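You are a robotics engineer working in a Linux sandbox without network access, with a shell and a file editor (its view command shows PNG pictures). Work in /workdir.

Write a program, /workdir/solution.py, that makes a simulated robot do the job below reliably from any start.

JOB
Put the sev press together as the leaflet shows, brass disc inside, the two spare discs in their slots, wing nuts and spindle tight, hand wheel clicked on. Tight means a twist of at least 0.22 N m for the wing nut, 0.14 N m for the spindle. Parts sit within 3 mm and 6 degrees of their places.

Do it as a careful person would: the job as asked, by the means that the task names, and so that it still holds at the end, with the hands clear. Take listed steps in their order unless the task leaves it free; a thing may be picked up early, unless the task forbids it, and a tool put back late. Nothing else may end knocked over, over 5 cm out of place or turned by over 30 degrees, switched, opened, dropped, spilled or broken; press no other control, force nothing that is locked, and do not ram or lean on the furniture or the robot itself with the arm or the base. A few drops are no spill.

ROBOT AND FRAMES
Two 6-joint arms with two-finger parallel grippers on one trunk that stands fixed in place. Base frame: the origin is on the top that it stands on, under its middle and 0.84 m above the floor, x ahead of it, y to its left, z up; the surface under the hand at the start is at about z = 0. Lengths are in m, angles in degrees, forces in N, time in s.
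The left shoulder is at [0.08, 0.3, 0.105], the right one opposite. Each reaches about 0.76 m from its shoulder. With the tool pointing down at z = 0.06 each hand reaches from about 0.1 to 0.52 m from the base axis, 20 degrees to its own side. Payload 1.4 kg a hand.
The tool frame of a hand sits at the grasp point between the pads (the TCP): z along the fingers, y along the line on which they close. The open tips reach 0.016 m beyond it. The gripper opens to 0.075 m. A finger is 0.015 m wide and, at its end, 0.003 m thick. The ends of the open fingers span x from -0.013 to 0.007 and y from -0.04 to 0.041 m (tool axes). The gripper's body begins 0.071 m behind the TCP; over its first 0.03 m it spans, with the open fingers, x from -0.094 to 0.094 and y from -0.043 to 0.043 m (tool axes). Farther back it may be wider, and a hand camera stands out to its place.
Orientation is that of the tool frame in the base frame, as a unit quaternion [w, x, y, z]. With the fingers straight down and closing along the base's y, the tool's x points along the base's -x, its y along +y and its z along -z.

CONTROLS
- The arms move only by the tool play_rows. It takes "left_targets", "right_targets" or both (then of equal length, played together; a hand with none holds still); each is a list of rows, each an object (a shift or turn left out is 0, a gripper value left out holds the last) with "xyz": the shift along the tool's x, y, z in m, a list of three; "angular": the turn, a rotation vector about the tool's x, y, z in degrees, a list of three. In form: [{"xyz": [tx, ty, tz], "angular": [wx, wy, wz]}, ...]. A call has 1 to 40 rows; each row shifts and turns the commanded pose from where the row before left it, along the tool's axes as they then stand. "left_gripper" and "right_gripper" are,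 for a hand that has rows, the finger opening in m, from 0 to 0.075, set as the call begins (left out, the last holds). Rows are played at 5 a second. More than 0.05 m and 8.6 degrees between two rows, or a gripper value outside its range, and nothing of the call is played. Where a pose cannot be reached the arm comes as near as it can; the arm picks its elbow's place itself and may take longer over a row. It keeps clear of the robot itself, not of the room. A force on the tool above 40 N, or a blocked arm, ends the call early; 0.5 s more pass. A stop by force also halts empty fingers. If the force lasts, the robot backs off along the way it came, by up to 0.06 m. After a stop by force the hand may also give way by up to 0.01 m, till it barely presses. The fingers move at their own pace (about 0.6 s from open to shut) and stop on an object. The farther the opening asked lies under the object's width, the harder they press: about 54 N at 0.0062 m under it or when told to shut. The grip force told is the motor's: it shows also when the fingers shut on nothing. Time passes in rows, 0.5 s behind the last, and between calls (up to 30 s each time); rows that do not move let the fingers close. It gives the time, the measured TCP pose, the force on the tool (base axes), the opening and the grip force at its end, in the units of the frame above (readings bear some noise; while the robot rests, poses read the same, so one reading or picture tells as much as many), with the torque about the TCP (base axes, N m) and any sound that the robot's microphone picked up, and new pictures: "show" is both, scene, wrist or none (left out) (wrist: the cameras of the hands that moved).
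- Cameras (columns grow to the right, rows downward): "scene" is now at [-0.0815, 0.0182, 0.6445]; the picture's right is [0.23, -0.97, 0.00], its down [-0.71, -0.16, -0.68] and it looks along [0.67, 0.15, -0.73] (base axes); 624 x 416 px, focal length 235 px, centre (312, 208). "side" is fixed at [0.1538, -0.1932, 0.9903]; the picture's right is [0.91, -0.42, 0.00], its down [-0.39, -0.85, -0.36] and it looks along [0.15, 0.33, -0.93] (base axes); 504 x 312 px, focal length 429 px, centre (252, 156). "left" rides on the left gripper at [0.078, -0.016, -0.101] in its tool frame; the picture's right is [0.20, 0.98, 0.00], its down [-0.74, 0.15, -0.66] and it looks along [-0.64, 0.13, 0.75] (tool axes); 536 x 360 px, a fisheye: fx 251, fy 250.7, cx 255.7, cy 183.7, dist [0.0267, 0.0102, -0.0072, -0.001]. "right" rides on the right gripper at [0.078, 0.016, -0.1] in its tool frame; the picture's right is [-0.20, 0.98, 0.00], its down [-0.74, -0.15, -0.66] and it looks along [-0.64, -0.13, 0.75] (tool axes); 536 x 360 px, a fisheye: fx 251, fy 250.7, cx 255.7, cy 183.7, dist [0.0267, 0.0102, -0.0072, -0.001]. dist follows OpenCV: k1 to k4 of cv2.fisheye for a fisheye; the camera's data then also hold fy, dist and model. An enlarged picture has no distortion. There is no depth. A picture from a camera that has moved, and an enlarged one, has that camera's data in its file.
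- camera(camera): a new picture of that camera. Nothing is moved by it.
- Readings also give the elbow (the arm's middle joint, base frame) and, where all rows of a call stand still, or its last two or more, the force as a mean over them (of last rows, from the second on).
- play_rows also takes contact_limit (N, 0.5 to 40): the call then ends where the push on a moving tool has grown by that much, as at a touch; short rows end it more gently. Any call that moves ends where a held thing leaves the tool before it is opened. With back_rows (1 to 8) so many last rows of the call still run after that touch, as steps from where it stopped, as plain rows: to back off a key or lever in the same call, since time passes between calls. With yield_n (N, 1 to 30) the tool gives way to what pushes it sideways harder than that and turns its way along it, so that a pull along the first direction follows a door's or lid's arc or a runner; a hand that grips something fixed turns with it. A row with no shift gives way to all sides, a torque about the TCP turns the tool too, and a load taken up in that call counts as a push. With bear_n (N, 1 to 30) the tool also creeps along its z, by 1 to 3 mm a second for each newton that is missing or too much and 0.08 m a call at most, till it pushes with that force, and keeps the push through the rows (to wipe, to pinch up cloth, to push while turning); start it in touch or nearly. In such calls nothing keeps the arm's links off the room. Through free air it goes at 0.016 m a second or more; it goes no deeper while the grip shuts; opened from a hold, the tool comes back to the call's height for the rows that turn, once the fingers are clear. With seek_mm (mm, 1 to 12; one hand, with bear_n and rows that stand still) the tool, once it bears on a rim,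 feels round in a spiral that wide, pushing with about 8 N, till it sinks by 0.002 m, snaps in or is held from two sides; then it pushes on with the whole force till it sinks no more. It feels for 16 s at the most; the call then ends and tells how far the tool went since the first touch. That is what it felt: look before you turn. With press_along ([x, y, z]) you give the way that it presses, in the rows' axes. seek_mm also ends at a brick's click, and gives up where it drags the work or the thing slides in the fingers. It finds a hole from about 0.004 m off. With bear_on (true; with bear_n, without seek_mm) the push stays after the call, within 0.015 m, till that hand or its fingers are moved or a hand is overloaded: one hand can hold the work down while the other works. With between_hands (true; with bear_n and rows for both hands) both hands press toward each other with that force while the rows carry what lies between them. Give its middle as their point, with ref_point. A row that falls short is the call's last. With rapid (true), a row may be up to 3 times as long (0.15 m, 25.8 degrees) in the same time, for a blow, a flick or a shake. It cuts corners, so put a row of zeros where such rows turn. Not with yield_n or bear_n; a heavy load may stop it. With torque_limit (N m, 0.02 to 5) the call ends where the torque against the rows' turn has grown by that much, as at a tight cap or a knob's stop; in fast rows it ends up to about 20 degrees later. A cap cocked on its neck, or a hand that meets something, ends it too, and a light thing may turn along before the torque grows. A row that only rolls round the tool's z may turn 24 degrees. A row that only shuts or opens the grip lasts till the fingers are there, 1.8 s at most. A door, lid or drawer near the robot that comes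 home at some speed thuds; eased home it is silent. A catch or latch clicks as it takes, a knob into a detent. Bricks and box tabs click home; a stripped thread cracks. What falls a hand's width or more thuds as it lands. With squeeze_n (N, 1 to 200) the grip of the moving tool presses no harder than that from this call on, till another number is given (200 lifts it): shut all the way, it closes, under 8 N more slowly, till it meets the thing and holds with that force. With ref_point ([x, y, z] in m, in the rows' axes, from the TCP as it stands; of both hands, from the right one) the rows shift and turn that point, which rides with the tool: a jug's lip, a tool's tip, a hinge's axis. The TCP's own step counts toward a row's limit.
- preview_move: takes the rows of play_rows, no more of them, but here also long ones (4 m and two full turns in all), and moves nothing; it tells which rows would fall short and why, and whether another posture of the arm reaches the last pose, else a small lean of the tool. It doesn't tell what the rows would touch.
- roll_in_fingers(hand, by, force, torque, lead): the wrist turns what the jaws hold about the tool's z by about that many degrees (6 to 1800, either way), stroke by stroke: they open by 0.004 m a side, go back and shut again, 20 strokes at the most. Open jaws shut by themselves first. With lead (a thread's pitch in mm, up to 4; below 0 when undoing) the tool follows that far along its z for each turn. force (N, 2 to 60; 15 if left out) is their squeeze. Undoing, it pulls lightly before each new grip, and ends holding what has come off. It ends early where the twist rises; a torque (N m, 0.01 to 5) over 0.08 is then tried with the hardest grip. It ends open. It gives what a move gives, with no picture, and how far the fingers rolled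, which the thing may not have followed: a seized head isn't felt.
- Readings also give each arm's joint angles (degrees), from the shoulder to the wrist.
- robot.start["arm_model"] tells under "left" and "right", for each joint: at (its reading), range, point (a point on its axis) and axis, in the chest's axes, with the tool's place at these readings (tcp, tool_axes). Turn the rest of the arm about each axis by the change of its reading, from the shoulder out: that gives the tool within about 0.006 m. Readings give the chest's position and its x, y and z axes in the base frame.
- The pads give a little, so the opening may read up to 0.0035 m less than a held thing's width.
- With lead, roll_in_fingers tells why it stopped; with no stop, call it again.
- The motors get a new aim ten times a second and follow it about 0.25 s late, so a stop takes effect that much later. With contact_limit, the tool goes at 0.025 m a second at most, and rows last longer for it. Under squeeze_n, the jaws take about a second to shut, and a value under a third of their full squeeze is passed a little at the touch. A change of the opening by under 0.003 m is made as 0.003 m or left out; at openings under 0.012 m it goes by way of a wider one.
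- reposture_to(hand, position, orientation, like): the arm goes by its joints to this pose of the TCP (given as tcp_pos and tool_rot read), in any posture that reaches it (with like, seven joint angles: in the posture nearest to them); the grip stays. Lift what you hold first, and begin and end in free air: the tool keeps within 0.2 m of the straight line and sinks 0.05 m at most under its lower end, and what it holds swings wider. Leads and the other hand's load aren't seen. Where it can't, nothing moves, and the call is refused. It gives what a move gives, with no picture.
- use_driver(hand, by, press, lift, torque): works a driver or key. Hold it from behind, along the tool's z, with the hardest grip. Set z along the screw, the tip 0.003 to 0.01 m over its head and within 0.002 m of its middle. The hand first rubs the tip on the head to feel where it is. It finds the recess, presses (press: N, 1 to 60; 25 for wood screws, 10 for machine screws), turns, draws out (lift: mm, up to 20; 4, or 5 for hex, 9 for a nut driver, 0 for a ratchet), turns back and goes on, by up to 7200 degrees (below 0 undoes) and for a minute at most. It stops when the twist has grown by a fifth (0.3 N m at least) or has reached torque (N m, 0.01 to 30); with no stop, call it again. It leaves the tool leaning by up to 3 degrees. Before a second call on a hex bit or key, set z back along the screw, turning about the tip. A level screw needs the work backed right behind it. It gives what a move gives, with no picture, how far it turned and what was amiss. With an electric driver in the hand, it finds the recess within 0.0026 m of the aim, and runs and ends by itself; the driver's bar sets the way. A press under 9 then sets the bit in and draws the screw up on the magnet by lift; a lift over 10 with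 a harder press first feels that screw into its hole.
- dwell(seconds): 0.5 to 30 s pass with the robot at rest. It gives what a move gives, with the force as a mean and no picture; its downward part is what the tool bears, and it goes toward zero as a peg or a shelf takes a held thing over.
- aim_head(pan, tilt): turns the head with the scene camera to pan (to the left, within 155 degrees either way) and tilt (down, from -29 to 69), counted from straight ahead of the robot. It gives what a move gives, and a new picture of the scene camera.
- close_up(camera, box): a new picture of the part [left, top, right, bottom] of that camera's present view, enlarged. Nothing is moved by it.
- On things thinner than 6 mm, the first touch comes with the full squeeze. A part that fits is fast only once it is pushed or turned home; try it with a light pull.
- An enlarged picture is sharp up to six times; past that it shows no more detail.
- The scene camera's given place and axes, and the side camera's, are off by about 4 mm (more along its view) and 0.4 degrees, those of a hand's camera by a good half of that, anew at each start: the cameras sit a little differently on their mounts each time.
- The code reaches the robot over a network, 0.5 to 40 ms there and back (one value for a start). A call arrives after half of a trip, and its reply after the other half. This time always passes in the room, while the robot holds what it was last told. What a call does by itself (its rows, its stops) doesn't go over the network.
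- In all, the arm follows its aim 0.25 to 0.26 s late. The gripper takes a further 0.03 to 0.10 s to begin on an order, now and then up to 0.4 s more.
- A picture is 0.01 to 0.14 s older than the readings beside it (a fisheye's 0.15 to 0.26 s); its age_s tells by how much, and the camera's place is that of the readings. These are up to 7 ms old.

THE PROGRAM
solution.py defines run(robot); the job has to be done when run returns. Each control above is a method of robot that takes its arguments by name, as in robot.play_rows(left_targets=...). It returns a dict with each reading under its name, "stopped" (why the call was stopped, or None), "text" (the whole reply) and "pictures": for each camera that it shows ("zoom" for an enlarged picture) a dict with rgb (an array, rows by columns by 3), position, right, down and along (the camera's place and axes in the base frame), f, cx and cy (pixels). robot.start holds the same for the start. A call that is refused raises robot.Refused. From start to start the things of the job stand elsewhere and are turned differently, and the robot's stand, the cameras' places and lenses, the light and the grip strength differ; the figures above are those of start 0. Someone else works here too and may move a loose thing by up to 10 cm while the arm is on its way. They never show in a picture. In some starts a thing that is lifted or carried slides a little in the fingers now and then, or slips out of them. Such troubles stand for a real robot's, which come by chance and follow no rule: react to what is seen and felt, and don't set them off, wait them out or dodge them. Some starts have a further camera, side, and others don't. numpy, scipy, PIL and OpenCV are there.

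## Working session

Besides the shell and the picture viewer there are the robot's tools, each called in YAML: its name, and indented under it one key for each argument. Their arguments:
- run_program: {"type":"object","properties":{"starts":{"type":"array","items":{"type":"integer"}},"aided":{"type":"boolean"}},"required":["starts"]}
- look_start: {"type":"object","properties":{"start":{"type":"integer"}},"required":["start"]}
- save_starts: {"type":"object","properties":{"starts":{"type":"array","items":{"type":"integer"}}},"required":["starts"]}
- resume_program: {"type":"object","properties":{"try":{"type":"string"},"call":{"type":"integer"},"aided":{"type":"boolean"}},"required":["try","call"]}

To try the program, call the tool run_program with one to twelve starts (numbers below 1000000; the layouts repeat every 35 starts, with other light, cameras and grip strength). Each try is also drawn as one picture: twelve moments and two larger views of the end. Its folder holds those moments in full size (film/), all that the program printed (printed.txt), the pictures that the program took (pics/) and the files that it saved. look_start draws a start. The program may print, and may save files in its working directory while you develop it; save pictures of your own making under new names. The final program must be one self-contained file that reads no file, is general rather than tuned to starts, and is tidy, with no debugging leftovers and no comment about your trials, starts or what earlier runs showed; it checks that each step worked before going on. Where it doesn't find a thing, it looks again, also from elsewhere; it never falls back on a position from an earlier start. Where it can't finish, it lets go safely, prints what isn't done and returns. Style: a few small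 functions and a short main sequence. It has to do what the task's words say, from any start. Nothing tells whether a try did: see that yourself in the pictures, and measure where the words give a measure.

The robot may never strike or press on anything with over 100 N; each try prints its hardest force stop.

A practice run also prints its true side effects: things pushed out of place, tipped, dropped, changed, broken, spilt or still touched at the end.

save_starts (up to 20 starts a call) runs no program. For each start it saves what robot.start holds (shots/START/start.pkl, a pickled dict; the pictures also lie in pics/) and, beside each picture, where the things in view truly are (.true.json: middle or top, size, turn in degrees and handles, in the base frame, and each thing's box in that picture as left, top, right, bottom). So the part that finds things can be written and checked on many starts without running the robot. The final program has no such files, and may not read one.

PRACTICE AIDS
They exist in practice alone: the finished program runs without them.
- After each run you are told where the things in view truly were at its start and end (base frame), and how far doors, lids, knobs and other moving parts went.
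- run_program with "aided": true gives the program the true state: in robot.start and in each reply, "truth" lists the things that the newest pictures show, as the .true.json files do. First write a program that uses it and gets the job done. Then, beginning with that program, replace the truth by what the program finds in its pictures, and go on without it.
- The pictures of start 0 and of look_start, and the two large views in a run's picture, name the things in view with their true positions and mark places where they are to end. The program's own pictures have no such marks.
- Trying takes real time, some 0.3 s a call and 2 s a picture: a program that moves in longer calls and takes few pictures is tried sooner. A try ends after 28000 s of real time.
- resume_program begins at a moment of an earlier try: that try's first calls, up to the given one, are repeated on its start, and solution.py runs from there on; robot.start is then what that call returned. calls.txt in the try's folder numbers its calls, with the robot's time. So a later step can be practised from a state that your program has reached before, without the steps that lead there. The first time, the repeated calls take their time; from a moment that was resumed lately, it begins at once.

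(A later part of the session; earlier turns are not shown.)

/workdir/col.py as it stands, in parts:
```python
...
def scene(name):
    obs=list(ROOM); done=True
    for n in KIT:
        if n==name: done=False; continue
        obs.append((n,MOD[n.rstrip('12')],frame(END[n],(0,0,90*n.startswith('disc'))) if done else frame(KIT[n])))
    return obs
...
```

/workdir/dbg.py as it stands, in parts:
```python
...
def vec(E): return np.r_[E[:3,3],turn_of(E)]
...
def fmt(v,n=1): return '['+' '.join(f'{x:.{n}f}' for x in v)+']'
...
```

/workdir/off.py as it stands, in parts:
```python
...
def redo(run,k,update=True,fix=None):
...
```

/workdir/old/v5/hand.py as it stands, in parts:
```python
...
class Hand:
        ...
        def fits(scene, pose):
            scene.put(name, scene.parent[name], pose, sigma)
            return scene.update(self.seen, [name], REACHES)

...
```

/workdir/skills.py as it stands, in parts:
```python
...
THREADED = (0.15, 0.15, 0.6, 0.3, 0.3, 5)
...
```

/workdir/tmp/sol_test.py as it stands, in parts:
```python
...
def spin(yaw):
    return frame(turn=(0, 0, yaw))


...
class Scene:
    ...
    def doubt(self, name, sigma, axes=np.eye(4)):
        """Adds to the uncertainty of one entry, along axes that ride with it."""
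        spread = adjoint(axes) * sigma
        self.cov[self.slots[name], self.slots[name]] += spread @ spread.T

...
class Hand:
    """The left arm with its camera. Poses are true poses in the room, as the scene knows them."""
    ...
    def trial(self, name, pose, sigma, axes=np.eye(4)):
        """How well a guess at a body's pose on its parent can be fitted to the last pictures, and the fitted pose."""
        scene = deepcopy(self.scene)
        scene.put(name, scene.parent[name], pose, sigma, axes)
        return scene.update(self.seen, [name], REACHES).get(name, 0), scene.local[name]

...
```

```bash
cd /workdir; grep -h "DONE.*disc #" runs/039_*/trace.txt | grep -v brass; grep -E "(press_in|lower|release) n[0-9]+ ribbon disc|look .* ribbon disc.*inhand|check_seat (star|ribbon)" runs/039_start41/trace.txt | cut -c1-170; grep -n -B8 -A25 "^#775 " runs/039_start42/trace.txt | cut -c1-180
```

```text
DONE star disc #82 t69 [-49.9 33.2 22.2 -1.8 -0.0 -89.7] 0.72
DONE ribbon disc #123 t102 [-49.4 -31.0 22.0 -1.7 -0.0 -88.9] 0.69
DONE star disc #93 t82 [-49.9 33.2 22.2 -1.6 -0.2 -89.8] 0.73
DONE ribbon disc #131 t114 [-49.0 -30.7 22.0 -1.1 -1.1 -90.2] 0.87
DONE star disc #87 t74 [-49.6 33.1 22.1 -1.5 -0.5 -89.4] 0.71
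DONE ribbon disc #125 t106 [-48.6 -30.7 22.0 -0.8 -1.0 -89.7] 0.85
DONE star disc #89 t76 [-49.2 30.9 22.3 0.7 0.7 -90.4] 0.90
DONE ribbon disc #183 t167 [-48.4 -33.2 22.0 4.4 -2.5 -89.3] 0.92
DONE star disc #87 t76 [-49.0 33.1 22.1 1.0 -2.8 -88.4] 0.77
DONE ribbon disc #126 t108 [-49.0 -31.6 22.2 -0.9 -0.1 -89.8] 0.82
DONE star disc #84 t71 [-49.8 33.0 22.1 -1.7 0.1 -90.3] 0.73
DONE ribbon disc #123 t103 [-48.9 -30.7 22.1 -1.1 -1.2 -89.6] 0.84
DONE star disc #164 t142 [-49.1 33.4 22.1 -1.1 -0.7 -89.9] 0.79
DONE ribbon disc #201 t173 [-49.0 -33.1 22.2 0.7 1.0 -90.5] 0.83
DONE star disc #95 t84 [-50.0 32.4 22.1 -1.3 0.6 -89.7] 0.66
DONE ribbon disc #132 t114 [-49.6 -31.3 22.1 -1.1 0.1 -89.1] 0.66
DONE star disc #92 t74 [-50.1 32.7 22.2 -1.3 0.4 -90.4] 0.68
DONE ribbon disc #127 t103 [-50.0 -32.4 22.3 -0.9 1.5 -90.4] 0.64
DONE star disc #85 t71 [-49.8 33.0 22.2 -1.6 -0.0 -90.0] 0.71
DONE ribbon disc #125 t105 [-49.1 -32.5 22.2 0.3 0.4 -90.4] 0.88
   look 18 check_seat star disc fit 0.90 base 0.70 at [-49.2 30.9 22.3 0.7 0.7 -90.4] 
   look 22 grasp ribbon disc fit 0.80 base 0.60 at [41.7 174.6 8.1 -0.8 0.2 -1.0] inhand [0.5 -0.3 -1.1 0.8 0.1 1.1]
   look 23 bring ribbon disc fit 0.72 base 0.71 at [-49.5 -30.4 50.1 1.1 -0.5 -90.0] inhand [0.8 -0.5 -1.0 1.3 0.6 1.5]
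   look 24 insert ribbon disc fit 0.73 base 0.72 at [-48.9 -31.5 42.9 1.4 -1.1 -90.1] inhand [0.9 -0.5 -1.1 1.3 0.7 1.4]
#125 t106 press_in n6 ribbon disc [-47.6 -32.9 34.5 1.4 -1.6 -90.1] miss [1.6 -0.8 9.6] w2.2/34 F[0.9 -1.3 6.5] Tz-0.01   
#126 t110 press_in n18 ribbon disc [-46.8 -31.3 34.5 2.0 -2.0 -89.9] miss [1.8 0.7 9.6] w2.2/33 F[0.1 -0.4 5.0] Tz0.0   
   look 25 insert ribbon disc fit 0.62 base 0.71 at [-46.5 -31.8 43.5 2.2 -1.3 -90.3] inhand [0.9 -0.5 -1.3 1.4 0.9 1.4]
#138 t120 press_in n6 ribbon disc [-48.1 -32.4 34.6 0.9 -1.9 -89.9] miss [0.1 -0.1 9.5] w2.2/34 F[-0.5 -0.1 4.4] Tz0.02   
#139 t125 press_in n18 ribbon disc [-48.2 -32.5 34.6 0.9 -1.9 -89.9] miss [-0.0 -0.2 9.5] w2.2/33 F[0.1 -1.4 5.9] Tz0.03   
   look 26 insert ribbon disc fit 0.70 base 0.72 at [-48.8 -30.9 43.5 1.2 -0.6 -89.9] inhand [1.1 -0.6 -1.3 1.7 1.5 1.5]
#151 t135 press_in n7 ribbon disc [-47.7 -33.4 34.2 1.4 -1.7 -89.9] miss [-0.2 -0.0 8.7] w2.2/33 F[-0.5 -0.8 4.8] Tz-0.01   
#152 t139 press_in n17 ribbon disc [-45.8 -31.5 34.3 1.9 -1.6 -89.9] miss [1.5 1.6 8.8] w2.2/33 F[1.7 -0.7 6.5] Tz-0.01   
   look 27 insert ribbon disc fit 0.68 base 0.72 at [-48.5 -29.0 40.5 2.2 -0.2 -90.0] inhand [1.2 -0.7 -1.3 2.0 2.0 1.6]
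#164 t149 press_in n6 ribbon disc [-46.2 -33.4 34.8 1.1 -2.0 -90.0] miss [1.2 -1.4 9.5] w2.2/33 F[1.4 -0.3 4.7] Tz-0.05   
#165 t153 press_in n17 ribbon disc [-46.0 -32.3 34.7 1.0 -1.9 -90.0] miss [1.5 -0.3 9.5] w2.2/34 F[-0.2 0.2 4.4] Tz-0.05   
   look 28 insert ribbon disc fit 0.67 base 0.71 at [-47.2 -31.5 43.4 1.2 -1.4 -89.9] inhand [1.3 -0.7 -1.4 1.9 2.1 1.6]
#177 t163 press_in n6 ribbon disc [-50.4 -31.9 25.9 1.5 -1.4 -90.1] miss [-0.8 0.6 0.6] w2.2/33 F[0.7 -0.5 -1.0] Tz0.0   
#178 t164 lower n1 ribbon disc [-50.8 -33.0 22.6 1.6 -2.1 -90.3] miss [1.0 -0.8 3.6] w2.2/33 F[2.5 -1.0 2.8] Tz-0.11   
#179 t164 release n1 ribbon disc [-50.5 -32.6 22.6 1.8 -2.1 -90.4] miss [0.2 0.3 0.0] w2.2/34 F[0.7 -1.0 0.0] Tz-0.07   
   look 29 check_seat ribbon disc fit 0.39 base 0.73 at [-49.0 -33.1 22.2 1.1 0.5 -91.0] 
634-   look 142 follow_screw second nut fit 0.76 base 0.58 at [-0.0 -62.0 163.3 0.1 0.1 86.8] 
635-#767 t869 set_on n1 tool [-4.2 -63.4 181.0 4.2 152.0 -0.6] miss [0.3 -1.7 -1.8] w45.8/0 F[0.4 -1.0 1.1] Tz0.01   
636-#768 t869 approach n1 tool [-4.6 -62.7 182.1 4.3 151.9 -0.8] miss [-0.2 -0.7 0.0] w45.8/0 F[1.1 -0.4 0.9] Tz0.02   
637-#769 t873 twist n11 tool [-0.1 -56.9 181.4 109.5 112.8 -27.3] miss [0.0 0.7 -0.8] w33.8/42 F[1.7 -1.2 -0.3] Tz0.0   
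638-#770 t876 screw_down n12 tool [-4.3 -60.1 185.8 -2.8 151.8 0.5] miss [-0.1 2.0 3.3] w45.8/0 F[-0.7 0.5 -0.8] Tz0.03   
639-   look 143 follow_screw second nut fit 0.70 base 0.60 at [0.0 -62.1 163.1 0.0 0.1 1.1] 
640-#773 t878 approach n1 tool [-5.0 -62.0 185.0 -2.9 151.9 0.2] miss [-0.6 -0.1 1.3] w45.8/0 F[2.2 -1.5 1.5] Tz0.01   
641-#774 t879 approach n1 tool [-3.2 -61.6 182.2 -3.1 151.9 0.1] miss [1.2 0.6 -1.3] w45.8/0 F[0.8 0.0 0.2] Tz-0.02   
642:#775 t882 twist n12 tool [8.5 -65.8 186.5 57.0 138.6 -14.7] miss [9.4 -7.3 4.5] w7.2/31 F[2.4 -2.0 0.3] Tz0.21 stopped in row 8 (left hand): the held thing left the tool;   
643-#776 t883 twist n1 tool [8.3 -69.1 187.0 59.6 137.8 -16.4] miss [12.2 -9.3 5.0] w5.0/54 F[0.7 -2.2 -1.5] Tz0.37   
644-#777 t884 twist n1 tool [8.3 -69.6 187.1 64.3 135.8 -17.5] miss [12.0 -9.9 5.0] w4.8/54 F[0.1 -2.3 -1.1] Tz0.4   
645-#778 t886 twist n1 tool [7.6 -70.0 186.8 69.2 133.7 -18.9] miss [11.1 -10.7 4.7] w5.0/54 F[0.4 -2.4 -1.8] Tz0.41   
646-#779 t887 twist n1 tool [7.6 -70.2 186.8 74.0 131.3 -20.3] miss [10.9 -11.0 4.8] w5.4/54 F[0.6 -3.0 -0.5] Tz0.37   
647-#780 t888 twist n1 tool [7.6 -70.3 186.9 78.7 128.8 -21.6] miss [10.7 -11.3 4.9] w6.0/54 F[-0.4 -2.8 -1.5] Tz0.39   
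648-#781 t889 twist n1 tool [7.7 -70.6 187.2 83.5 126.0 -22.2] miss [10.5 -11.7 5.2] w6.2/54 F[1.4 -3.0 0.7] Tz0.35   
649-#782 t890 twist n1 tool [7.8 -70.9 187.2 88.8 123.1 -23.7] miss [10.3 -12.1 5.2] w6.6/54 F[0.6 -3.2 0.1] Tz0.32   
650-#783 t891 twist n1 tool [7.6 -71.0 187.3 93.8 120.3 -24.2] miss [9.9 -12.4 5.3] w6.8/54 F[-0.4 -1.7 -0.6] Tz0.27   
651-#784 t892 twist n1 tool [7.5 -71.3 187.4 98.3 117.0 -25.2] miss [9.5 -12.8 5.4] w7.0/54 F[-1.3 -1.5 -0.7] Tz0.27   
652-#785 t893 twist n1 tool [7.7 -71.5 187.5 103.0 113.2 -26.6] miss [9.4 -13.0 5.5] w7.2/54 F[-1.9 -2.9 -1.9] Tz0.3   
653-#786 t894 twist n1 tool [7.5 -71.7 187.7 107.5 109.3 -27.4] miss [8.9 -13.3 5.6] w7.6/54 F[0.3 -2.9 0.3] Tz0.23   
654-#787 t896 twist n1 tool [7.0 -71.9 187.6 111.5 106.0 -28.6] miss [8.1 -13.6 5.6] w7.4/54 F[0.3 -2.8 0.4] Tz0.21   
655-#788 t897 twist n1 tool [9.4 -79.5 193.4 115.5 98.7 -30.4] miss [10.9 -20.9 11.3] w0.0/19 F[-1.3 -0.4 -0.4] Tz-0.03 stopped in row 3 (left hand): the held thing left the tool; 
656-#789 t898 twist n1 tool [7.0 -74.1 190.7 120.4 96.6 -31.0] miss [7.8 -15.7 8.7] w0.0/20 F[-1.9 -3.1 -1.2] Tz0.01   
657-#790 t902 screw_down n13 tool [-6.7 -56.8 181.0 -3.0 152.3 2.0] miss [-2.8 5.1 -1.1] w45.8/0 F[0.0 1.0 -0.6] Tz-0.03   
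658-   look 144 follow_screw second nut fit 0.23 base 0.42 at [0.0 -61.9 163.5 -0.0 -0.0 -99.9] 
659-#793 t905 set_on n1 tool [-4.9 -63.5 188.6 -13.6 151.1 2.8] miss [-0.5 -0.8 -0.0] w45.8/0 F[0.3 -1.2 1.2] Tz-0.04   
660-#794 t907 twist n13 tool [-7.4 -63.0 188.6 3.2 151.9 -1.7] miss [-6.8 -6.0 2.5] w12.8/36 F[-0.9 0.2 0.4] Tz-0.01 stopped in row 4 (left hand): the torque grew by the amount   
661-#795 t908 twist n1 tool [-6.8 -62.5 188.3 7.9 151.8 -2.2] miss [-2.4 -1.2 2.2] w12.8/37 F[-0.6 -1.4 0.9] Tz0.18   
662-#796 t909 twist n1 tool [-7.1 -62.3 188.3 12.7 151.6 -3.5] miss [-2.7 -1.3 2.2] w13.2/38 F[-0.6 -0.6 1.8] Tz0.17   
663-#797 t910 twist n1 tool [-6.2 -61.7 193.8 19.8 150.2 -5.6] miss [-1.8 -0.9 7.7] w0.0/10 F[0.5 0.3 1.9] Tz0.03 stopped in row 3 (left hand): the held thing left the tool;   
664-#798 t911 twist n1 tool [-6.5 -61.7 193.5 24.6 149.5 -6.6] miss [-2.2 -1.2 7.4] w0.0/10 F[-1.0 -1.0 4.5] Tz-0.03   
665-#799 t912 twist n1 tool [-6.3 -61.3 193.5 29.5 148.7 -8.8] miss [-2.1 -1.2 7.3] w0.0/10 F[-1.0 -1.0 2.2] Tz0.01   
666-#800 t914 twist n1 tool [-6.3 -61.2 193.4 34.6 148.0 -9.7] miss [-2.3 -1.3 7.3] w0.0/10 F[-0.7 -0.5 3.3] Tz0.01   
667-#801 t915 twist n1 tool [-6.3 -61.0 193.2 40.0 146.5 -11.1] miss [-2.4 -1.4 7.0] w0.0/11 F[-0.8 -2.1 2.1] Tz0.02   
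```

View /workdir/runs/039_start41/film.png

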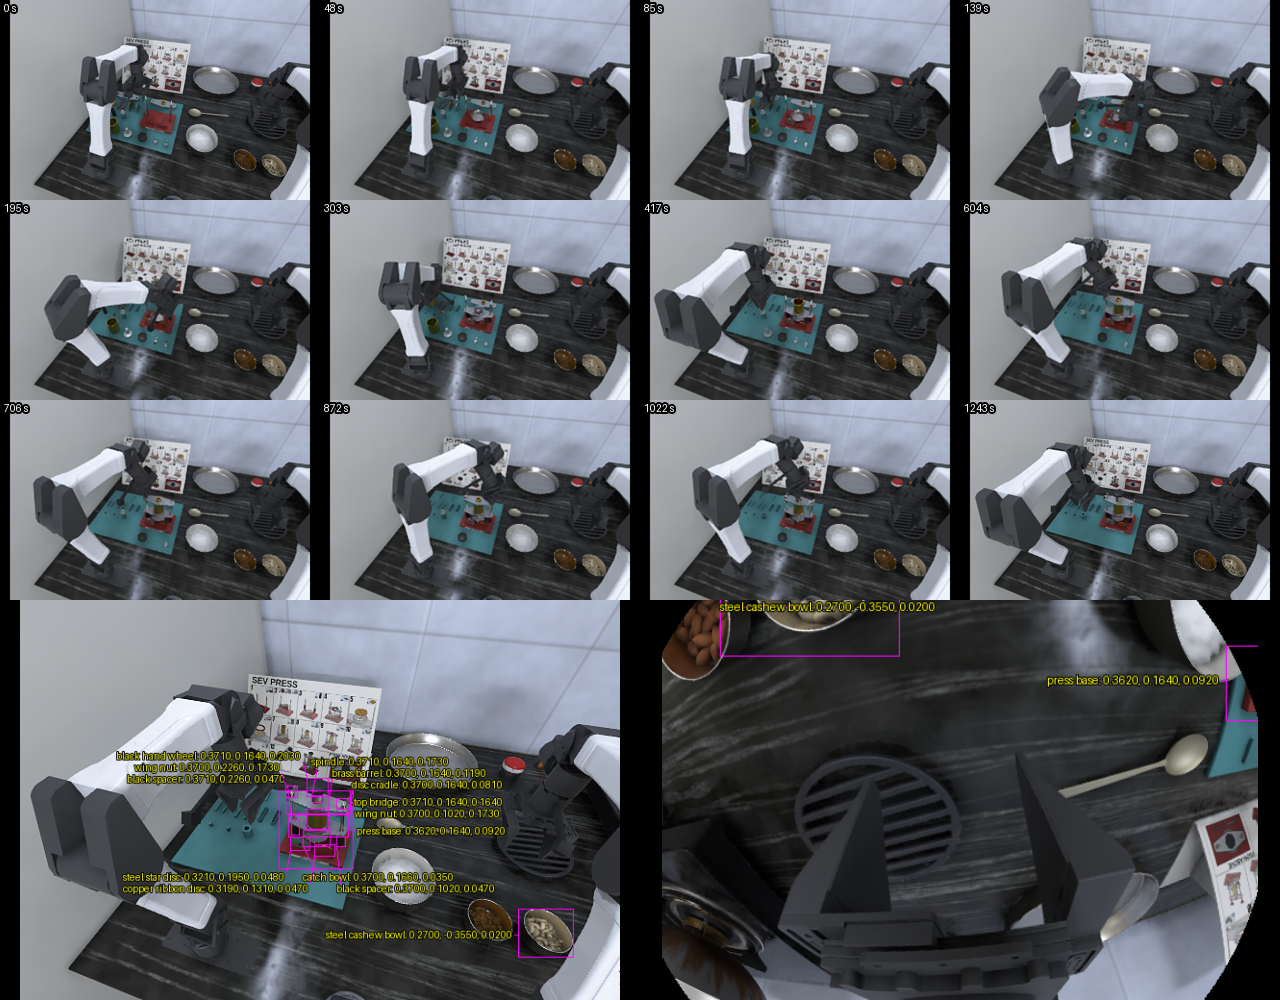

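```bash
cd /workdir; sed -n '667,720p' runs/039_start42/trace.txt | cut -c1-150 | grep -v approach; for s in 38 39 40 41 43 44 45 46 47; do echo $s; grep -B12 -E "^DONE (first nut|second nut)" runs/039_start$s/trace.txt | grep twist | sed -E 's/.* (w[0-9.]*)\/.*Tz([-0-9.]*).*/\1:\2/' | tr '\n' ' '; echo; done
```

```text
#801 t915 twist n1 tool [-6.3 -61.0 193.2 40.0 146.5 -11.1] miss [-2.4 -1.4 7.0] w0.0/11 F[-0.8 -2.1 2.1] Tz0.02   
#802 t916 twist n1 tool [-6.3 -60.6 193.2 45.1 144.9 -12.5] miss [-2.6 -1.3 7.1] w0.0/10 F[-0.5 -1.3 2.5] Tz0.02   
#803 t917 twist n1 tool [-6.2 -60.4 193.0 50.4 143.5 -13.4] miss [-2.6 -1.3 6.9] w0.0/10 F[-1.5 0.2 1.9] Tz0.01   
#804 t918 twist n1 tool [-6.0 -60.1 192.8 55.0 141.8 -14.7] miss [-2.7 -1.2 6.7] w0.0/10 F[-1.3 0.5 1.2] Tz-0.01   
#805 t919 twist n1 tool [-5.8 -59.9 192.8 60.0 139.8 -15.8] miss [-2.6 -1.3 6.7] w0.0/10 F[-1.8 -0.2 3.1] Tz0.02   
#806 t920 twist n1 tool [-5.6 -59.6 192.7 64.8 137.9 -17.1] miss [-2.7 -1.2 6.6] w0.0/11 F[-0.7 -0.1 1.9] Tz0.01   
#807 t921 twist n1 tool [-5.2 -59.3 193.1 69.9 135.9 -18.8] miss [-2.6 -1.0 7.0] w0.0/10 F[-0.6 1.0 2.1] Tz0.0   
#808 t922 twist n1 tool [-5.0 -59.2 193.1 74.9 133.8 -19.5] miss [-2.6 -1.1 7.0] w0.0/10 F[-1.6 0.0 2.0] Tz0.01   
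#809 t924 twist n1 tool [-4.7 -58.9 193.1 79.7 131.4 -20.3] miss [-2.6 -1.0 7.0] w0.0/10 F[-1.9 0.9 1.9] Tz0.04   
#810 t925 twist n1 tool [-4.3 -58.8 192.9 84.4 129.1 -22.0] miss [-2.4 -1.0 6.8] w0.0/10 F[-1.6 1.5 1.8] Tz-0.01   
#811 t926 twist n1 tool [-4.0 -58.6 192.9 89.1 126.2 -22.8] miss [-2.4 -0.9 6.8] w0.0/11 F[-2.1 1.3 1.8] Tz0.0   
#812 t927 twist n1 tool [-3.7 -58.5 192.8 93.7 123.1 -23.7] miss [-2.4 -0.9 6.7] w0.0/10 F[-1.3 0.6 2.4] Tz0.01   
#813 t928 twist n1 tool [-2.9 -57.8 192.8 98.1 120.1 -24.8] miss [-1.9 -0.2 6.7] w0.0/10 F[-1.4 -0.2 1.4] Tz-0.04   
#814 t929 twist n1 tool [-2.3 -57.6 192.7 102.8 116.7 -25.8] miss [-1.7 -0.0 6.5] w0.0/10 F[-1.0 0.3 0.5] Tz0.01   
#815 t930 twist n1 tool [-2.0 -57.7 192.7 107.2 113.8 -26.5] miss [-1.7 -0.2 6.5] w0.0/10 F[-1.2 0.1 0.0] Tz0.01   
#816 t931 twist n1 tool [-1.4 -57.5 192.4 111.6 110.0 -28.0] miss [-1.4 0.1 6.3] w0.0/10 F[-1.9 0.6 1.5] Tz0.03   
#817 t932 twist n1 tool [-1.0 -57.5 192.3 115.6 106.9 -28.8] miss [-1.3 0.1 6.2] w0.0/11 F[-1.2 0.3 1.3] Tz0.02   
#818 t934 twist n1 tool [-0.5 -57.4 192.1 119.7 102.9 -29.5] miss [-1.1 0.2 5.9] w0.0/10 F[0.3 -0.2 2.2] Tz0.04   
#819 t938 screw_down n13 tool [-4.0 -61.0 188.0 -3.0 151.7 0.6] miss [0.3 1.2 -0.3] w46.4/0 F[-0.4 0.1 -0.2] Tz-0.03   
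   look 145 follow_screw second nut fit 0.25 base 0.47 at [-0.0 -62.0 169.1 -0.0 0.1 171.1] 
#822 t940 set_on n2 tool [-5.0 -62.4 181.1 10.9 151.2 -2.1] miss [-0.5 -1.2 -1.2] w46.4/0 F[-0.7 0.3 -0.3] Tz0.0   
#824 t943 twist n11 tool [-4.7 -62.7 182.1 12.9 151.4 -4.2] miss [-4.0 -5.5 0.2] w13.4/45 F[-1.4 0.8 0.0] Tz0.05 stopped in row 3 (left hand): the tor
#825 t944 twist n1 tool [-4.5 -62.5 182.0 16.5 150.9 -4.7] miss [-0.0 -1.6 0.1] w13.6/46 F[0.4 -1.4 0.7] Tz0.16   
#826 t945 twist n1 tool [-3.7 -62.4 181.8 21.9 150.3 -5.8] miss [0.7 -1.8 -0.1] w13.6/48 F[0.1 -0.8 0.8] Tz0.21   
#827 t946 twist n1 tool [-3.3 -62.5 181.7 27.0 149.8 -7.2] miss [1.0 -2.1 -0.2] w13.8/48 F[0.7 -1.4 1.7] Tz0.18   
#828 t948 twist n1 tool [-3.3 -62.5 181.6 32.7 148.4 -8.9] miss [0.9 -2.4 -0.2] w13.8/48 F[0.3 -0.9 0.1] Tz0.08   
#829 t949 twist n1 tool [-3.3 -62.2 181.7 38.5 147.4 -10.1] miss [0.8 -2.4 -0.2] w13.6/48 F[0.1 -1.3 0.6] Tz0.1   
#830 t950 twist n1 tool [-3.4 -62.1 181.6 44.2 146.0 -11.2] miss [0.5 -2.6 -0.3] w13.6/47 F[0.7 -1.4 0.1] Tz-0.01   
#831 t951 twist n1 tool [-3.1 -62.0 181.5 49.5 144.3 -12.7] miss [0.6 -2.7 -0.4] w13.2/45 F[-0.9 -1.3 -0.5] Tz-0.02   
#832 t952 twist n1 tool [-3.1 -62.2 181.5 54.7 142.9 -14.3] miss [0.5 -3.1 -0.4] w13.2/44 F[0.2 -1.4 0.4] Tz-0.07   
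#833 t953 twist n1 tool [-3.2 -61.9 181.6 58.4 141.7 -15.7] miss [0.2 -3.0 -0.2] w13.0/43 F[-0.7 -1.0 0.7] Tz0.11   
#834 t954 twist n1 tool [-3.4 -61.9 181.7 62.5 140.2 -17.2] miss [-0.2 -3.3 -0.2] w13.0/44 F[-0.1 0.1 0.1] Tz0.24   
#835 t956 twist n1 tool [-3.4 -61.9 181.6 66.8 138.3 -18.5] miss [-0.4 -3.5 -0.3] w13.0/43 F[-0.8 -1.6 0.0] Tz0.27   
#836 t957 twist n1 tool [-3.2 -61.6 181.7 71.4 136.4 -19.9] miss [-0.5 -3.4 -0.2] w13.2/44 F[-0.8 -1.8 -0.1] Tz0.35   
#837 t958 twist n1 tool [-2.9 -61.5 181.6 76.3 134.5 -21.2] miss [-0.4 -3.5 -0.3] w13.2/44 F[-1.3 -0.7 -0.7] Tz0.45   
#838 t959 twist n1 tool [-2.8 -61.5 181.7 81.1 132.1 -22.7] miss [-0.7 -3.6 -0.2] w13.2/44 F[-0.4 -1.3 -0.5] Tz0.41   
#839 t962 screw_down n9 tool [-3.7 -60.5 182.4 -2.6 151.6 1.0] miss [0.6 1.7 0.1] w46.0/0 F[-0.9 0.6 0.5] Tz-0.02   
   look 146 follow_screw second nut fit 0.47 base 0.47 at [-0.0 -61.9 162.8 -0.2 0.2 128.6] 
#842 t964 set_on n6 tool [-5.8 -61.0 180.2 53.3 143.3 -13.4] miss [-2.3 -2.1 -2.1] w46.0/0 F[0.6 -1.7 1.4] Tz0.04   
#845 t967 screw_down n4 tool [-4.0 -58.1 208.6 53.0 142.8 -13.5] miss [-0.3 0.8 1.3] w46.0/0 F[-1.8 1.2 -1.3] Tz0.0   
DONE second nut #845 t967 [-0.0 -62.0 162.9 0.1 0.1 139.1] 0.70
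===== spindle 845 real 2109
#846 t970 travel n10 tool [-100.4 139.5 181.1 29.6 167.4 -1.9] miss [-0.1 -0.1 1.0] w19.8/0 F[0.4 -0.7 0.9] Tz0.02   
   look 147 view_from spindle fit 0.54 base 0.51 at [-35.7 185.1 9.1 0.1 -0.1 0.4] 
#848 t972 travel n4 tool [-40.0 183.3 101.3 13.0 150.0 -2.8] miss [0.6 -2.5 0.4] w42.8/0 F[1.6 0.4 1.1] Tz-0.01   
   look 148 grasp spindle fit 0.70 base 0.46 at [-36.7 185.4 9.0 0.0 -0.1 0.5] 
#851 t973 grasp n3 tool [-43.2 185.9 68.0 12.3 149.6 -3.3] miss [-2.0 -0.3 0.2] w42.8/0 F[0.0 -0.3 0.2] Tz-0.01   
   look 149 grasp spindle fit 0.67 base 0.53 at [-36.8 185.5 9.0 0.0 -0.1 0.6] 
38
w13.0:-0.11 w12.8:0.1 w13.0:0.24 w13.0:0.29 w13.0:0.35 w13.0:0.39 w13.0:0.42 w13.0:0.5 w12.8:0.21 w13.0:0.26 w13.0:0.39 w13.0:0.35 w13.0:0.46 w13.0:0.46 
39
w12.9:0.18 w12.9:0.26 w12.9:0.43 w12.9:0.37 w13.1:0.34 w13.1:0.48 w13.1:0.49 w12.9:0.18 w12.9:0.25 w12.9:0.26 w13.1:0.36 w13.1:0.41 w13.1:0.45 
40
w13.0:-0.08 w12.9:0.13 w13.0:0.26 w13.1:0.33 w13.1:0.39 w13.1:0.43 w13.3:0.43 w13.0:0.22 w13.0:0.27 w13.0:0.35 w13.1:0.47 w13.1:0.42 
41
w12.9:-0.06 w12.9:0.12 w12.9:0.24 w13.2:0.29 w13.2:0.34 w13.2:0.43 w13.2:0.42 w12.9:0.21 w12.9:0.26 w13.2:0.35 w13.2:0.36 w13.2:0.37 w13.2:0.37 w13.4:0.5 w13.4:0.52 
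43
w12.9:0.03 w12.9:0.19 w13.3:0.27 w13.3:0.3 w13.3:0.38 w13.3:0.36 w13.3:0.41 w13.3:0.53 w12.9:0.28 w12.9:0.35 w13.3:0.34 w13.3:0.43 w13.3:0.43 
44
w13.0:0.17 w13.0:0.27 w13.0:0.3 w13.0:0.35 w13.2:0.35 w13.2:0.4 w13.2:0.47 w13.2:0.51 w13.0:0.35 w13.2:0.31 w13.2:0.4 w13.2:0.48 w13.2:0.51 
45
w13.1:0.14 w13.1:0.21 w13.1:0.26 w13.1:0.39 w13.1:0.37 w13.4:0.4 w13.4:0.51 w13.4:0.52 w13.1:0.22 w13.1:0.27 w13.1:0.32 w13.1:0.32 w13.1:0.37 w13.1:0.35 w13.4:0.44 w13.4:0.47 
46
w12.7:0.28 w12.7:0.14 w12.7:0.36 w12.7:0.4 w13.0:0.38 w13.0:0.46 w13.0:0.53 w12.7:0.16 w12.7:0.25 w13.0:0.25 w13.0:0.36 w13.0:0.35 w13.0:0.41 w13.0:0.41 
47
w13.0:0.27 w13.0:0.22 w13.1:0.3 w13.1:0.31 w13.3:0.34 w13.3:0.39 w13.3:0.44 w13.4:0.5 w13.0:-0.08 w12.9:0.09 w13.0:0.28 w13.1:0.27 w13.1:0.32 w13.1:0.35 w13.3:0.42 w13.3:0.42 
```

```bash
cd /workdir; sed -n '/===== second spacer/,/===== cradle/p' runs/039_start44/trace.txt | grep -v approach | cut -c1-190; grep -E "(press_in|lower|release) n[0-9]+ star disc|look .* star disc.*inhand|check_seat (star)" runs/039_start44/trace.txt | cut -c1-170; for s in 38 39 40 41 42 43 44 45 46 47; do echo $s $(grep -E "look [0-9]+ insert" runs/039_start$s/trace.txt | sed -E 's/.*insert (.*) fit.*/\1/' | uniq -c | awk '$1>1' | tr -s ' \n' ' '); done
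```

```text
===== second spacer 239 real 396
#240 t216 back_off n4 tool [-1.9 -62.3 159.4 35.5 137.6 -14.8] miss [0.2 0.1 0.2] w28.3/0 F[0.0 0.6 -1.0] Tz0.01   
#241 t221 travel n11 tool [-101.3 139.8 182.6 29.1 167.2 -2.9] miss [-1.1 0.2 2.6] w20.5/0 F[0.0 -0.2 0.8] Tz0.05   
   look 41 view_from second spacer fit 0.64 base 0.56 at [-35.0 300.0 8.2 0.1 -0.0 0.0] 
#243 t223 travel n7 tool [-40.3 299.2 102.2 -0.5 142.5 0.2] miss [0.4 -0.7 -1.1] w35.5/0 F[-0.2 0.3 -0.3] Tz0.04   
   look 42 grasp second spacer fit 0.81 base 0.55 at [-35.0 300.0 8.2 0.1 -0.1 0.0] 
#246 t225 grasp n3 tool [-40.0 300.1 71.4 0.4 141.9 0.2] miss [0.7 0.2 1.2] w35.5/0 F[0.4 -0.3 0.9] Tz-0.02   
   look 43 grasp second spacer fit 0.75 base 0.31 at [-35.1 299.9 8.2 0.1 -0.0 0.0] 
#253 t230 grasp n0 tool [-40.3 299.5 58.6 0.0 141.9 0.2] miss  w19.0/31 F[-0.9 0.2 1.5] Tz0.0   
   look 44 grasp second spacer fit 0.76 base 0.24 at [-35.2 299.3 8.4 -0.5 0.5 30.1] inhand [0.3 0.0 -0.1 0.5 0.5 -0.4]
#256 t232 bring n4 second spacer [-36.2 299.4 50.2 -0.4 0.8 30.0] miss [-0.7 0.0 -3.1] w19.0/31 F[0.8 -0.6 -0.5] Tz-0.04   
#257 t235 travel n10 second spacer [-1.5 62.5 188.5 -0.0 -0.4 -0.3] miss [-1.9 0.4 2.4] w19.0/31 F[-0.2 -0.4 -0.2] Tz0.0   
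   look 45 bring second spacer fit 0.85 base 0.78 at [-1.0 63.7 188.5 0.0 -0.6 0.0] inhand [0.1 0.1 0.1 0.5 0.4 -0.4]
#264 t239 insert n4 second spacer [-0.0 61.9 161.6 0.4 0.2 -0.0] miss [0.2 -0.4 -1.4] w19.0/31 F[1.1 -0.4 1.3] Tz-0.04   
   look 46 insert second spacer fit 0.85 base 0.80 at [-0.5 61.8 161.3 0.4 0.3 -0.1] inhand [0.1 0.1 0.1 0.5 0.4 -0.4]
#270 t243 press_in n6 second spacer [0.9 61.6 145.6 0.4 0.3 -0.1] miss [0.9 -0.2 -0.2] w19.0/30 F[0.8 0.5 0.7] Tz0.01   
#271 t246 lower n14 second spacer [0.1 60.4 43.6 -0.0 0.1 -0.2] miss [0.3 -1.5 2.6] w19.0/30 F[0.8 0.1 0.5] Tz0.02   
#272 t247 release n1 second spacer [-0.1 60.2 43.4 0.0 0.2 -0.2] miss [-0.1 -0.3 -0.2] w19.0/31 F[-0.6 0.1 -0.5] Tz-0.02   
#273 t248 release n0 tool [-4.3 62.7 94.0 37.2 137.3 -12.4] miss  w28.0/0 F[0.5 -0.3 0.1] Tz0.03   
#274 t250 release n4 tool [-3.6 61.9 118.0 37.2 137.3 -12.4] miss [1.0 -0.6 -1.1] w28.0/0 F[0.3 -0.2 -0.2] Tz0.04   
   look 47 check_seat second spacer fit 0.79 base 0.56 at [-0.1 61.3 21.4 -0.2 -0.6 -0.2] 
DONE second spacer #276 t250 [-0.1 61.3 21.4 -0.2 -0.6 -0.2] 0.79
===== cradle 276 real 449
   look 16 grasp star disc fit 0.74 base 0.50 at [41.9 134.5 8.1 0.0 -0.3 0.1] inhand [-0.3 0.0 -0.6 -0.1 -0.5 0.4]
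   look 17 bring star disc fit 0.70 base 0.67 at [-49.2 36.6 48.6 3.3 -0.0 -89.7] inhand [2.0 -0.4 0.8 -0.5 1.9 0.5]
   look 18 insert star disc fit 0.71 base 0.67 at [-49.0 31.7 43.3 1.6 -1.1 -89.9] inhand [2.3 -0.5 0.9 -0.5 2.3 0.4]
#80 t68 press_in n7 star disc [-48.9 32.6 28.0 1.6 -1.4 -89.8] miss [-0.1 0.4 2.4] w2.2/31 F[0.9 0.6 -1.0] Tz0.0   
#81 t69 lower n1 star disc [-49.4 32.1 25.9 1.4 -2.2 -90.0] miss [2.4 0.7 6.9] w2.2/31 F[-1.7 0.1 0.8] Tz0.05   
#82 t70 lower n2 star disc [-49.7 31.7 25.4 1.4 -2.5 -90.1] miss [2.0 0.5 15.4] w2.2/32 F[0.7 -1.2 8.8] Tz0.02   
   look 19 insert star disc fit 0.82 base 0.69 at [-48.0 34.2 44.0 2.8 -0.5 -89.9] inhand [3.0 -0.5 1.2 -0.5 3.8 0.1]
#90 t77 press_in n6 star disc [-49.6 32.2 27.1 0.9 -1.4 -90.3] miss [-0.5 0.2 1.9] w2.2/31 F[0.3 -0.9 -0.4] Tz0.04   
#91 t78 lower n1 star disc [-50.1 31.3 25.7 1.4 -2.5 -90.1] miss [1.6 -0.1 6.7] w2.2/32 F[0.7 0.3 3.4] Tz0.0   
#92 t79 lower n2 star disc [-49.9 31.3 25.1 1.6 -3.0 -90.1] miss [1.4 0.2 15.1] w2.2/31 F[0.3 -0.6 9.0] Tz-0.01   
   look 20 insert star disc fit 0.86 base 0.66 at [-49.3 32.9 44.1 2.0 -1.5 -89.9] inhand [3.1 -0.5 1.2 -0.5 4.1 0.0]
#103 t87 press_in n6 star disc [-49.0 30.7 27.1 1.1 -0.9 -89.9] miss [-0.2 -0.3 3.1] w2.2/31 F[-0.6 -0.3 2.1] Tz0.0   
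#104 t88 lower n1 star disc [-49.5 30.2 26.8 1.0 -2.2 -90.0] miss [2.6 -1.0 7.8] w2.2/31 F[0.4 -0.4 3.5] Tz0.04   
#105 t90 lower n2 star disc [-49.3 30.2 26.3 1.1 -2.6 -89.9] miss [2.6 -0.9 16.3] w2.2/32 F[0.3 -1.2 13.0] Tz-0.04   
   look 21 insert star disc fit 0.81 base 0.63 at [-48.4 33.5 44.4 2.9 -0.1 -89.9] inhand [3.7 -0.5 1.7 -0.4 6.2 0.0]
#111 t94 press_in n6 star disc [-49.1 33.4 27.5 1.2 -0.5 -90.1] miss [-0.4 0.8 1.6] w2.2/31 F[0.2 -0.2 0.0] Tz0.02   
#112 t96 lower n2 star disc [-49.9 32.1 26.2 1.2 -2.4 -90.0] miss [1.8 0.9 7.2] w2.2/31 F[0.5 -0.4 3.6] Tz0.0   
#113 t97 lower n2 star disc [-49.8 32.2 25.7 1.2 -2.7 -90.1] miss [1.8 1.1 15.8] w2.2/30 F[0.2 -1.0 9.9] Tz-0.02   
   look 22 insert star disc fit 0.87 base 0.67 at [-48.7 34.0 43.1 1.8 -1.4 -89.9] inhand [3.9 -0.5 1.9 -0.4 6.6 -0.1]
#123 t105 press_in n6 star disc [-50.0 31.8 27.2 1.2 -0.9 -90.0] miss [-0.3 0.0 2.6] w2.2/31 F[0.7 0.6 -0.2] Tz0.03   
#124 t106 lower n1 star disc [-50.6 31.5 25.9 1.2 -1.7 -89.9] miss [1.6 -0.1 6.9] w2.2/32 F[-0.1 0.5 2.9] Tz-0.03   
#125 t107 lower n2 star disc [-50.5 31.5 25.3 1.2 -2.6 -89.8] miss [1.2 0.4 15.4] w2.2/31 F[-0.8 0.8 9.3] Tz-0.02   
   look 23 insert star disc fit 0.88 base 0.66 at [-48.6 32.3 42.0 1.4 -1.3 -89.9] inhand [3.9 -0.5 1.9 -0.4 6.6 -0.1]
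#137 t116 press_in n6 star disc [-47.4 30.7 38.3 1.1 -1.8 -90.2] miss [-0.1 0.0 11.5] w2.2/32 F[0.4 -1.2 10.9] Tz-0.04   
#138 t121 press_in n19 star disc [-47.4 30.9 38.2 1.3 -1.8 -90.1] miss [-0.2 0.0 11.4] w2.2/31 F[0.1 -0.5 11.8] Tz0.02   
   look 24 insert star disc fit 0.85 base 0.64 at [-49.9 33.9 38.0 1.4 -1.0 -90.1] inhand [3.9 -0.5 1.9 -0.6 6.6 -0.1]
#148 t128 press_in n6 star disc [-48.9 32.8 27.1 1.2 -1.0 -90.0] miss [0.0 -0.5 1.6] w2.2/31 F[0.0 -0.3 -0.4] Tz0.02   
#149 t129 lower n1 star disc [-49.8 32.0 26.1 1.1 -2.0 -89.7] miss [2.2 0.7 7.1] w2.2/31 F[1.1 -0.8 4.7] Tz0.02   
#150 t130 lower n2 star disc [-49.5 31.9 25.6 1.2 -2.2 -89.7] miss [2.4 0.6 15.6] w2.2/31 F[1.3 -0.1 10.8] Tz-0.03   
   look 25 insert star disc fit 0.85 base 0.68 at [-47.9 31.7 42.1 0.9 -1.2 -89.8] inhand [3.9 -0.5 1.9 -0.4 6.5 -0.1]
#157 t136 press_in n6 star disc [-49.9 31.2 26.7 0.6 -1.3 -89.8] miss [-0.2 0.3 1.1] w2.2/31 F[-0.3 0.2 -0.5] Tz0.0   
#158 t137 lower n1 star disc [-50.5 31.6 25.4 1.2 -2.0 -90.0] miss [1.6 0.1 6.4] w2.2/31 F[0.2 -0.1 3.2] Tz0.01   
#159 t138 lower n2 star disc [-50.3 31.3 24.9 1.2 -2.4 -90.0] miss [1.6 0.1 14.9] w2.2/32 F[1.6 -0.2 10.2] Tz0.01   
#160 t139 release n1 star disc [-50.0 31.8 25.7 1.4 -2.8 -90.0] miss [-0.1 0.5 0.8] w2.2/31 F[2.6 -1.3 1.0] Tz-0.04   
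   look 26 check_seat star disc fit 0.79 base 0.58 at [-49.1 33.4 22.1 -1.1 -0.7 -89.9] 
38 2 first spacer 3 barrel
39 2 bowl
40
41 5 ribbon disc 3 barrel
42 2 barrel
43 2 barrel
44 8 star disc
45 2 star disc
46
47 2 second spacer
```

```bash
cd /workdir; cat off.py; cat t23.py; cat > t51.py <<'E'
from off import *
import dbg,skills; from skills import *; Hand.look=dbg._look
for run,k,n in (('039_start42','144','second nut'),('039_start42','145','second nut'),('039_start42','143','second nut')):
  for sm,sb in ((0,0),(.3,.3),(1,1)):
    def fix(h): h.scene.doubt('mat',np.array((1,1,0,0,0,.4))*sm); h.scene.doubt('base',np.array((1,1,0,0,0,.7))*sb)
    h,_=redo(run,k,fix=fix); e=h.scene.local[n]
    h.seen=h.seen
    r=[(round(h.trial(n,e@spin(lag),THREADED)[0],2)) for lag in range(0,180,12)]
    print(k,sm,{m:round(v,2) for m,v in h.fits.items() if m in(n,'base','bridge','mat')},dbg.fmt(dbg.vec(h.scene.local['base'])),*r)
E
python t51.py
```

```text
# offline: redo a look, back-project pixels
import pickle,glob,sys
from hand import *
import hand as H
np.set_printoptions(precision=2,suppress=True,linewidth=200)
def redo(run,k,update=True,fix=None):
    d=pickle.load(open(sorted(glob.glob(f'runs/{run}*/ov/{int(k):03d}.pkl'),key=len)[0],'rb'))
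    h=Hand.__new__(Hand); h.held=None; vars(h).update(pickle.loads(d['before']))
    S=h.scene
    if isinstance(h.held,tuple):
        import skills; h.held=h.held[0]; h.grip=skills.grip_of(h.held)
    S.shape['base']=SHAPES['base']
    for n in HOLDERS:
        if n in S.shape: S.shape[n]=SHAPES[HOLDERS[n][0]]
    pics=[Picture(p) for p in d['pics']]
    h.pictures=lambda *a: pics; h.seen=pics
    if fix: fix(h)
    if update: Hand.look(h,**d['kw'])
    return h,pics
def ray(h,pic,uv,to='base'):
    C=inv(h.scene.pose(to))@h.scene.pose('camera'); d=pic.data
    v=np.array([(uv[0]-d['cx'])/d['f'],(uv[1]-d['cy'])/d['f'],1]); return C[:3,3],C[:3,:3]@v
def at_z(h,pic,uv,z,to='base'):
    o,v=ray(h,pic,uv,to); return o+v*(z-o[2])/v[2]
def over(h,pic,uv,xy,to='base'):
    o,v=ray(h,pic,uv,to); t=((np.array(xy)-o[:2])@v[:2])/(v[:2]@v[:2]); return o+v*t
# overlay at high magnification: python t23.py run:look:idx[:x0,y0,size] ...
from off import *
import dbg; Hand.look=dbg._look
ims=[]
for a in sys.argv[1:]:
    run,k,i,*box=a.split(':'); h,p=redo(run,k); pic=p[int(i)]; S=h.scene
    x0,y0,w=map(int,box[0].split(',')) if box else (0,0,pic.size.max())
    f=600/w; im=pic.data['rgb'][y0:y0+w,x0:x0+w,::-1].copy(); im=cv2.convertScaleAbs(im,alpha=max(1,110/im.mean())); im=cv2.resize(im,None,fx=f,fy=f,interpolation=cv2.INTER_CUBIC)
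    view=inv(S.pose('camera'))
    for n,(P,_) in S.visible_edges(pic,[n for n in S.shape if n!='fingers'],5).items():
        for u,v in ((pic.project(apply(view@S.pose(n),P))-(x0,y0))*f-.5).round().astype(int):
            if u>=0 and v>=0: im[v:v+2,u:u+2]=(0,255,0)
    ims.append(im)
cv2.imwrite('tmp/a.png',dbg.mont(ims,2))
144 0 {'base': np.float64(0.42), 'bridge': np.float64(0.58), 'second nut': np.float64(0.23), 'mat': np.float64(0.9)} [-0.4 -0.2 -0.1 -0.1 0.0 -0.2] 0.3 0.32 0.36 0.38 0.43 0.7 0.7 0.46 0.4 0.39 0.38 0.33 0.31 0.29 0.32
144 0.3 {'base': np.float64(0.46), 'bridge': np.float64(0.76), 'second nut': np.float64(0.3), 'mat': np.float64(0.84)} [-0.8 -0.8 -0.1 -0.1 0.0 -0.9] 0.3 0.34 0.36 0.38 0.43 0.73 0.73 0.73 0.41 0.41 0.39 0.38 0.32 0.28 0.31
144 1 {'base': np.float64(0.48), 'bridge': np.float64(0.82), 'second nut': np.float64(0.3), 'mat': np.float64(0.94)} [-1.9 -1.7 -0.1 -0.1 0.0 -2.0] 0.3 0.32 0.36 0.36 0.38 0.73 0.73 0.47 0.42 0.42 0.41 0.38 0.34 0.32 0.31
145 0 {'base': np.float64(0.47), 'bridge': np.float64(0.56), 'second nut': np.float64(0.25), 'mat': np.float64(0.64)} [-0.5 -0.2 -0.1 -0.1 0.0 -0.3] 0.24 0.24 0.26 0.27 0.29 0.26 0.28 0.28 0.25 0.24 0.28 0.28 0.29 0.31 0.28
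145 0.3 {'base': np.float64(0.43), 'bridge': np.float64(0.69), 'second nut': np.float64(0.25), 'mat': np.float64(0.64)} [-0.8 -0.8 -0.1 -0.1 0.0 -0.8] 0.25 0.24 0.24 0.28 0.31 0.28 0.29 0.28 0.26 0.25 0.25 0.28 0.29 0.31 0.29
145 1 {'base': np.float64(0.48), 'bridge': np.float64(0.74), 'second nut': np.float64(0.24), 'mat': np.float64(0.92)} [-1.6 -1.5 -0.1 -0.1 0.0 -2.0] 0.25 0.25 0.26 0.28 0.32 0.28 0.3 0.29 0.28 0.25 0.24 0.28 0.31 0.29 0.28
143 0 {'base': np.float64(0.6), 'bridge': np.float64(0.78), 'second nut': np.float64(0.7), 'mat': np.float64(0.95)} [-0.4 -0.2 -0.1 -0.1 0.0 -0.2] 0.71 0.53 0.47 0.37 0.39 0.35 0.35 0.34 0.36 0.35 0.37 0.33 0.43 0.48 0.51
143 0.3 {'base': np.float64(0.59), 'bridge': np.float64(0.78), 'second nut': np.float64(0.7), 'mat': np.float64(0.95)} [-0.4 -0.1 -0.1 -0.1 0.0 -0.3] 0.72 0.53 0.48 0.37 0.4 0.35 0.35 0.34 0.34 0.34 0.37 0.34 0.42 0.48 0.51
143 1 {'base': np.float64(0.59), 'bridge': np.float64(0.78), 'second nut': np.float64(0.7), 'mat': np.float64(0.95)} [-0.4 0.1 -0.1 -0.1 0.0 -0.3] 0.72 0.53 0.47 0.38 0.4 0.35 0.35 0.34 0.34 0.35 0.37 0.34 0.43 0.48 0.51
```

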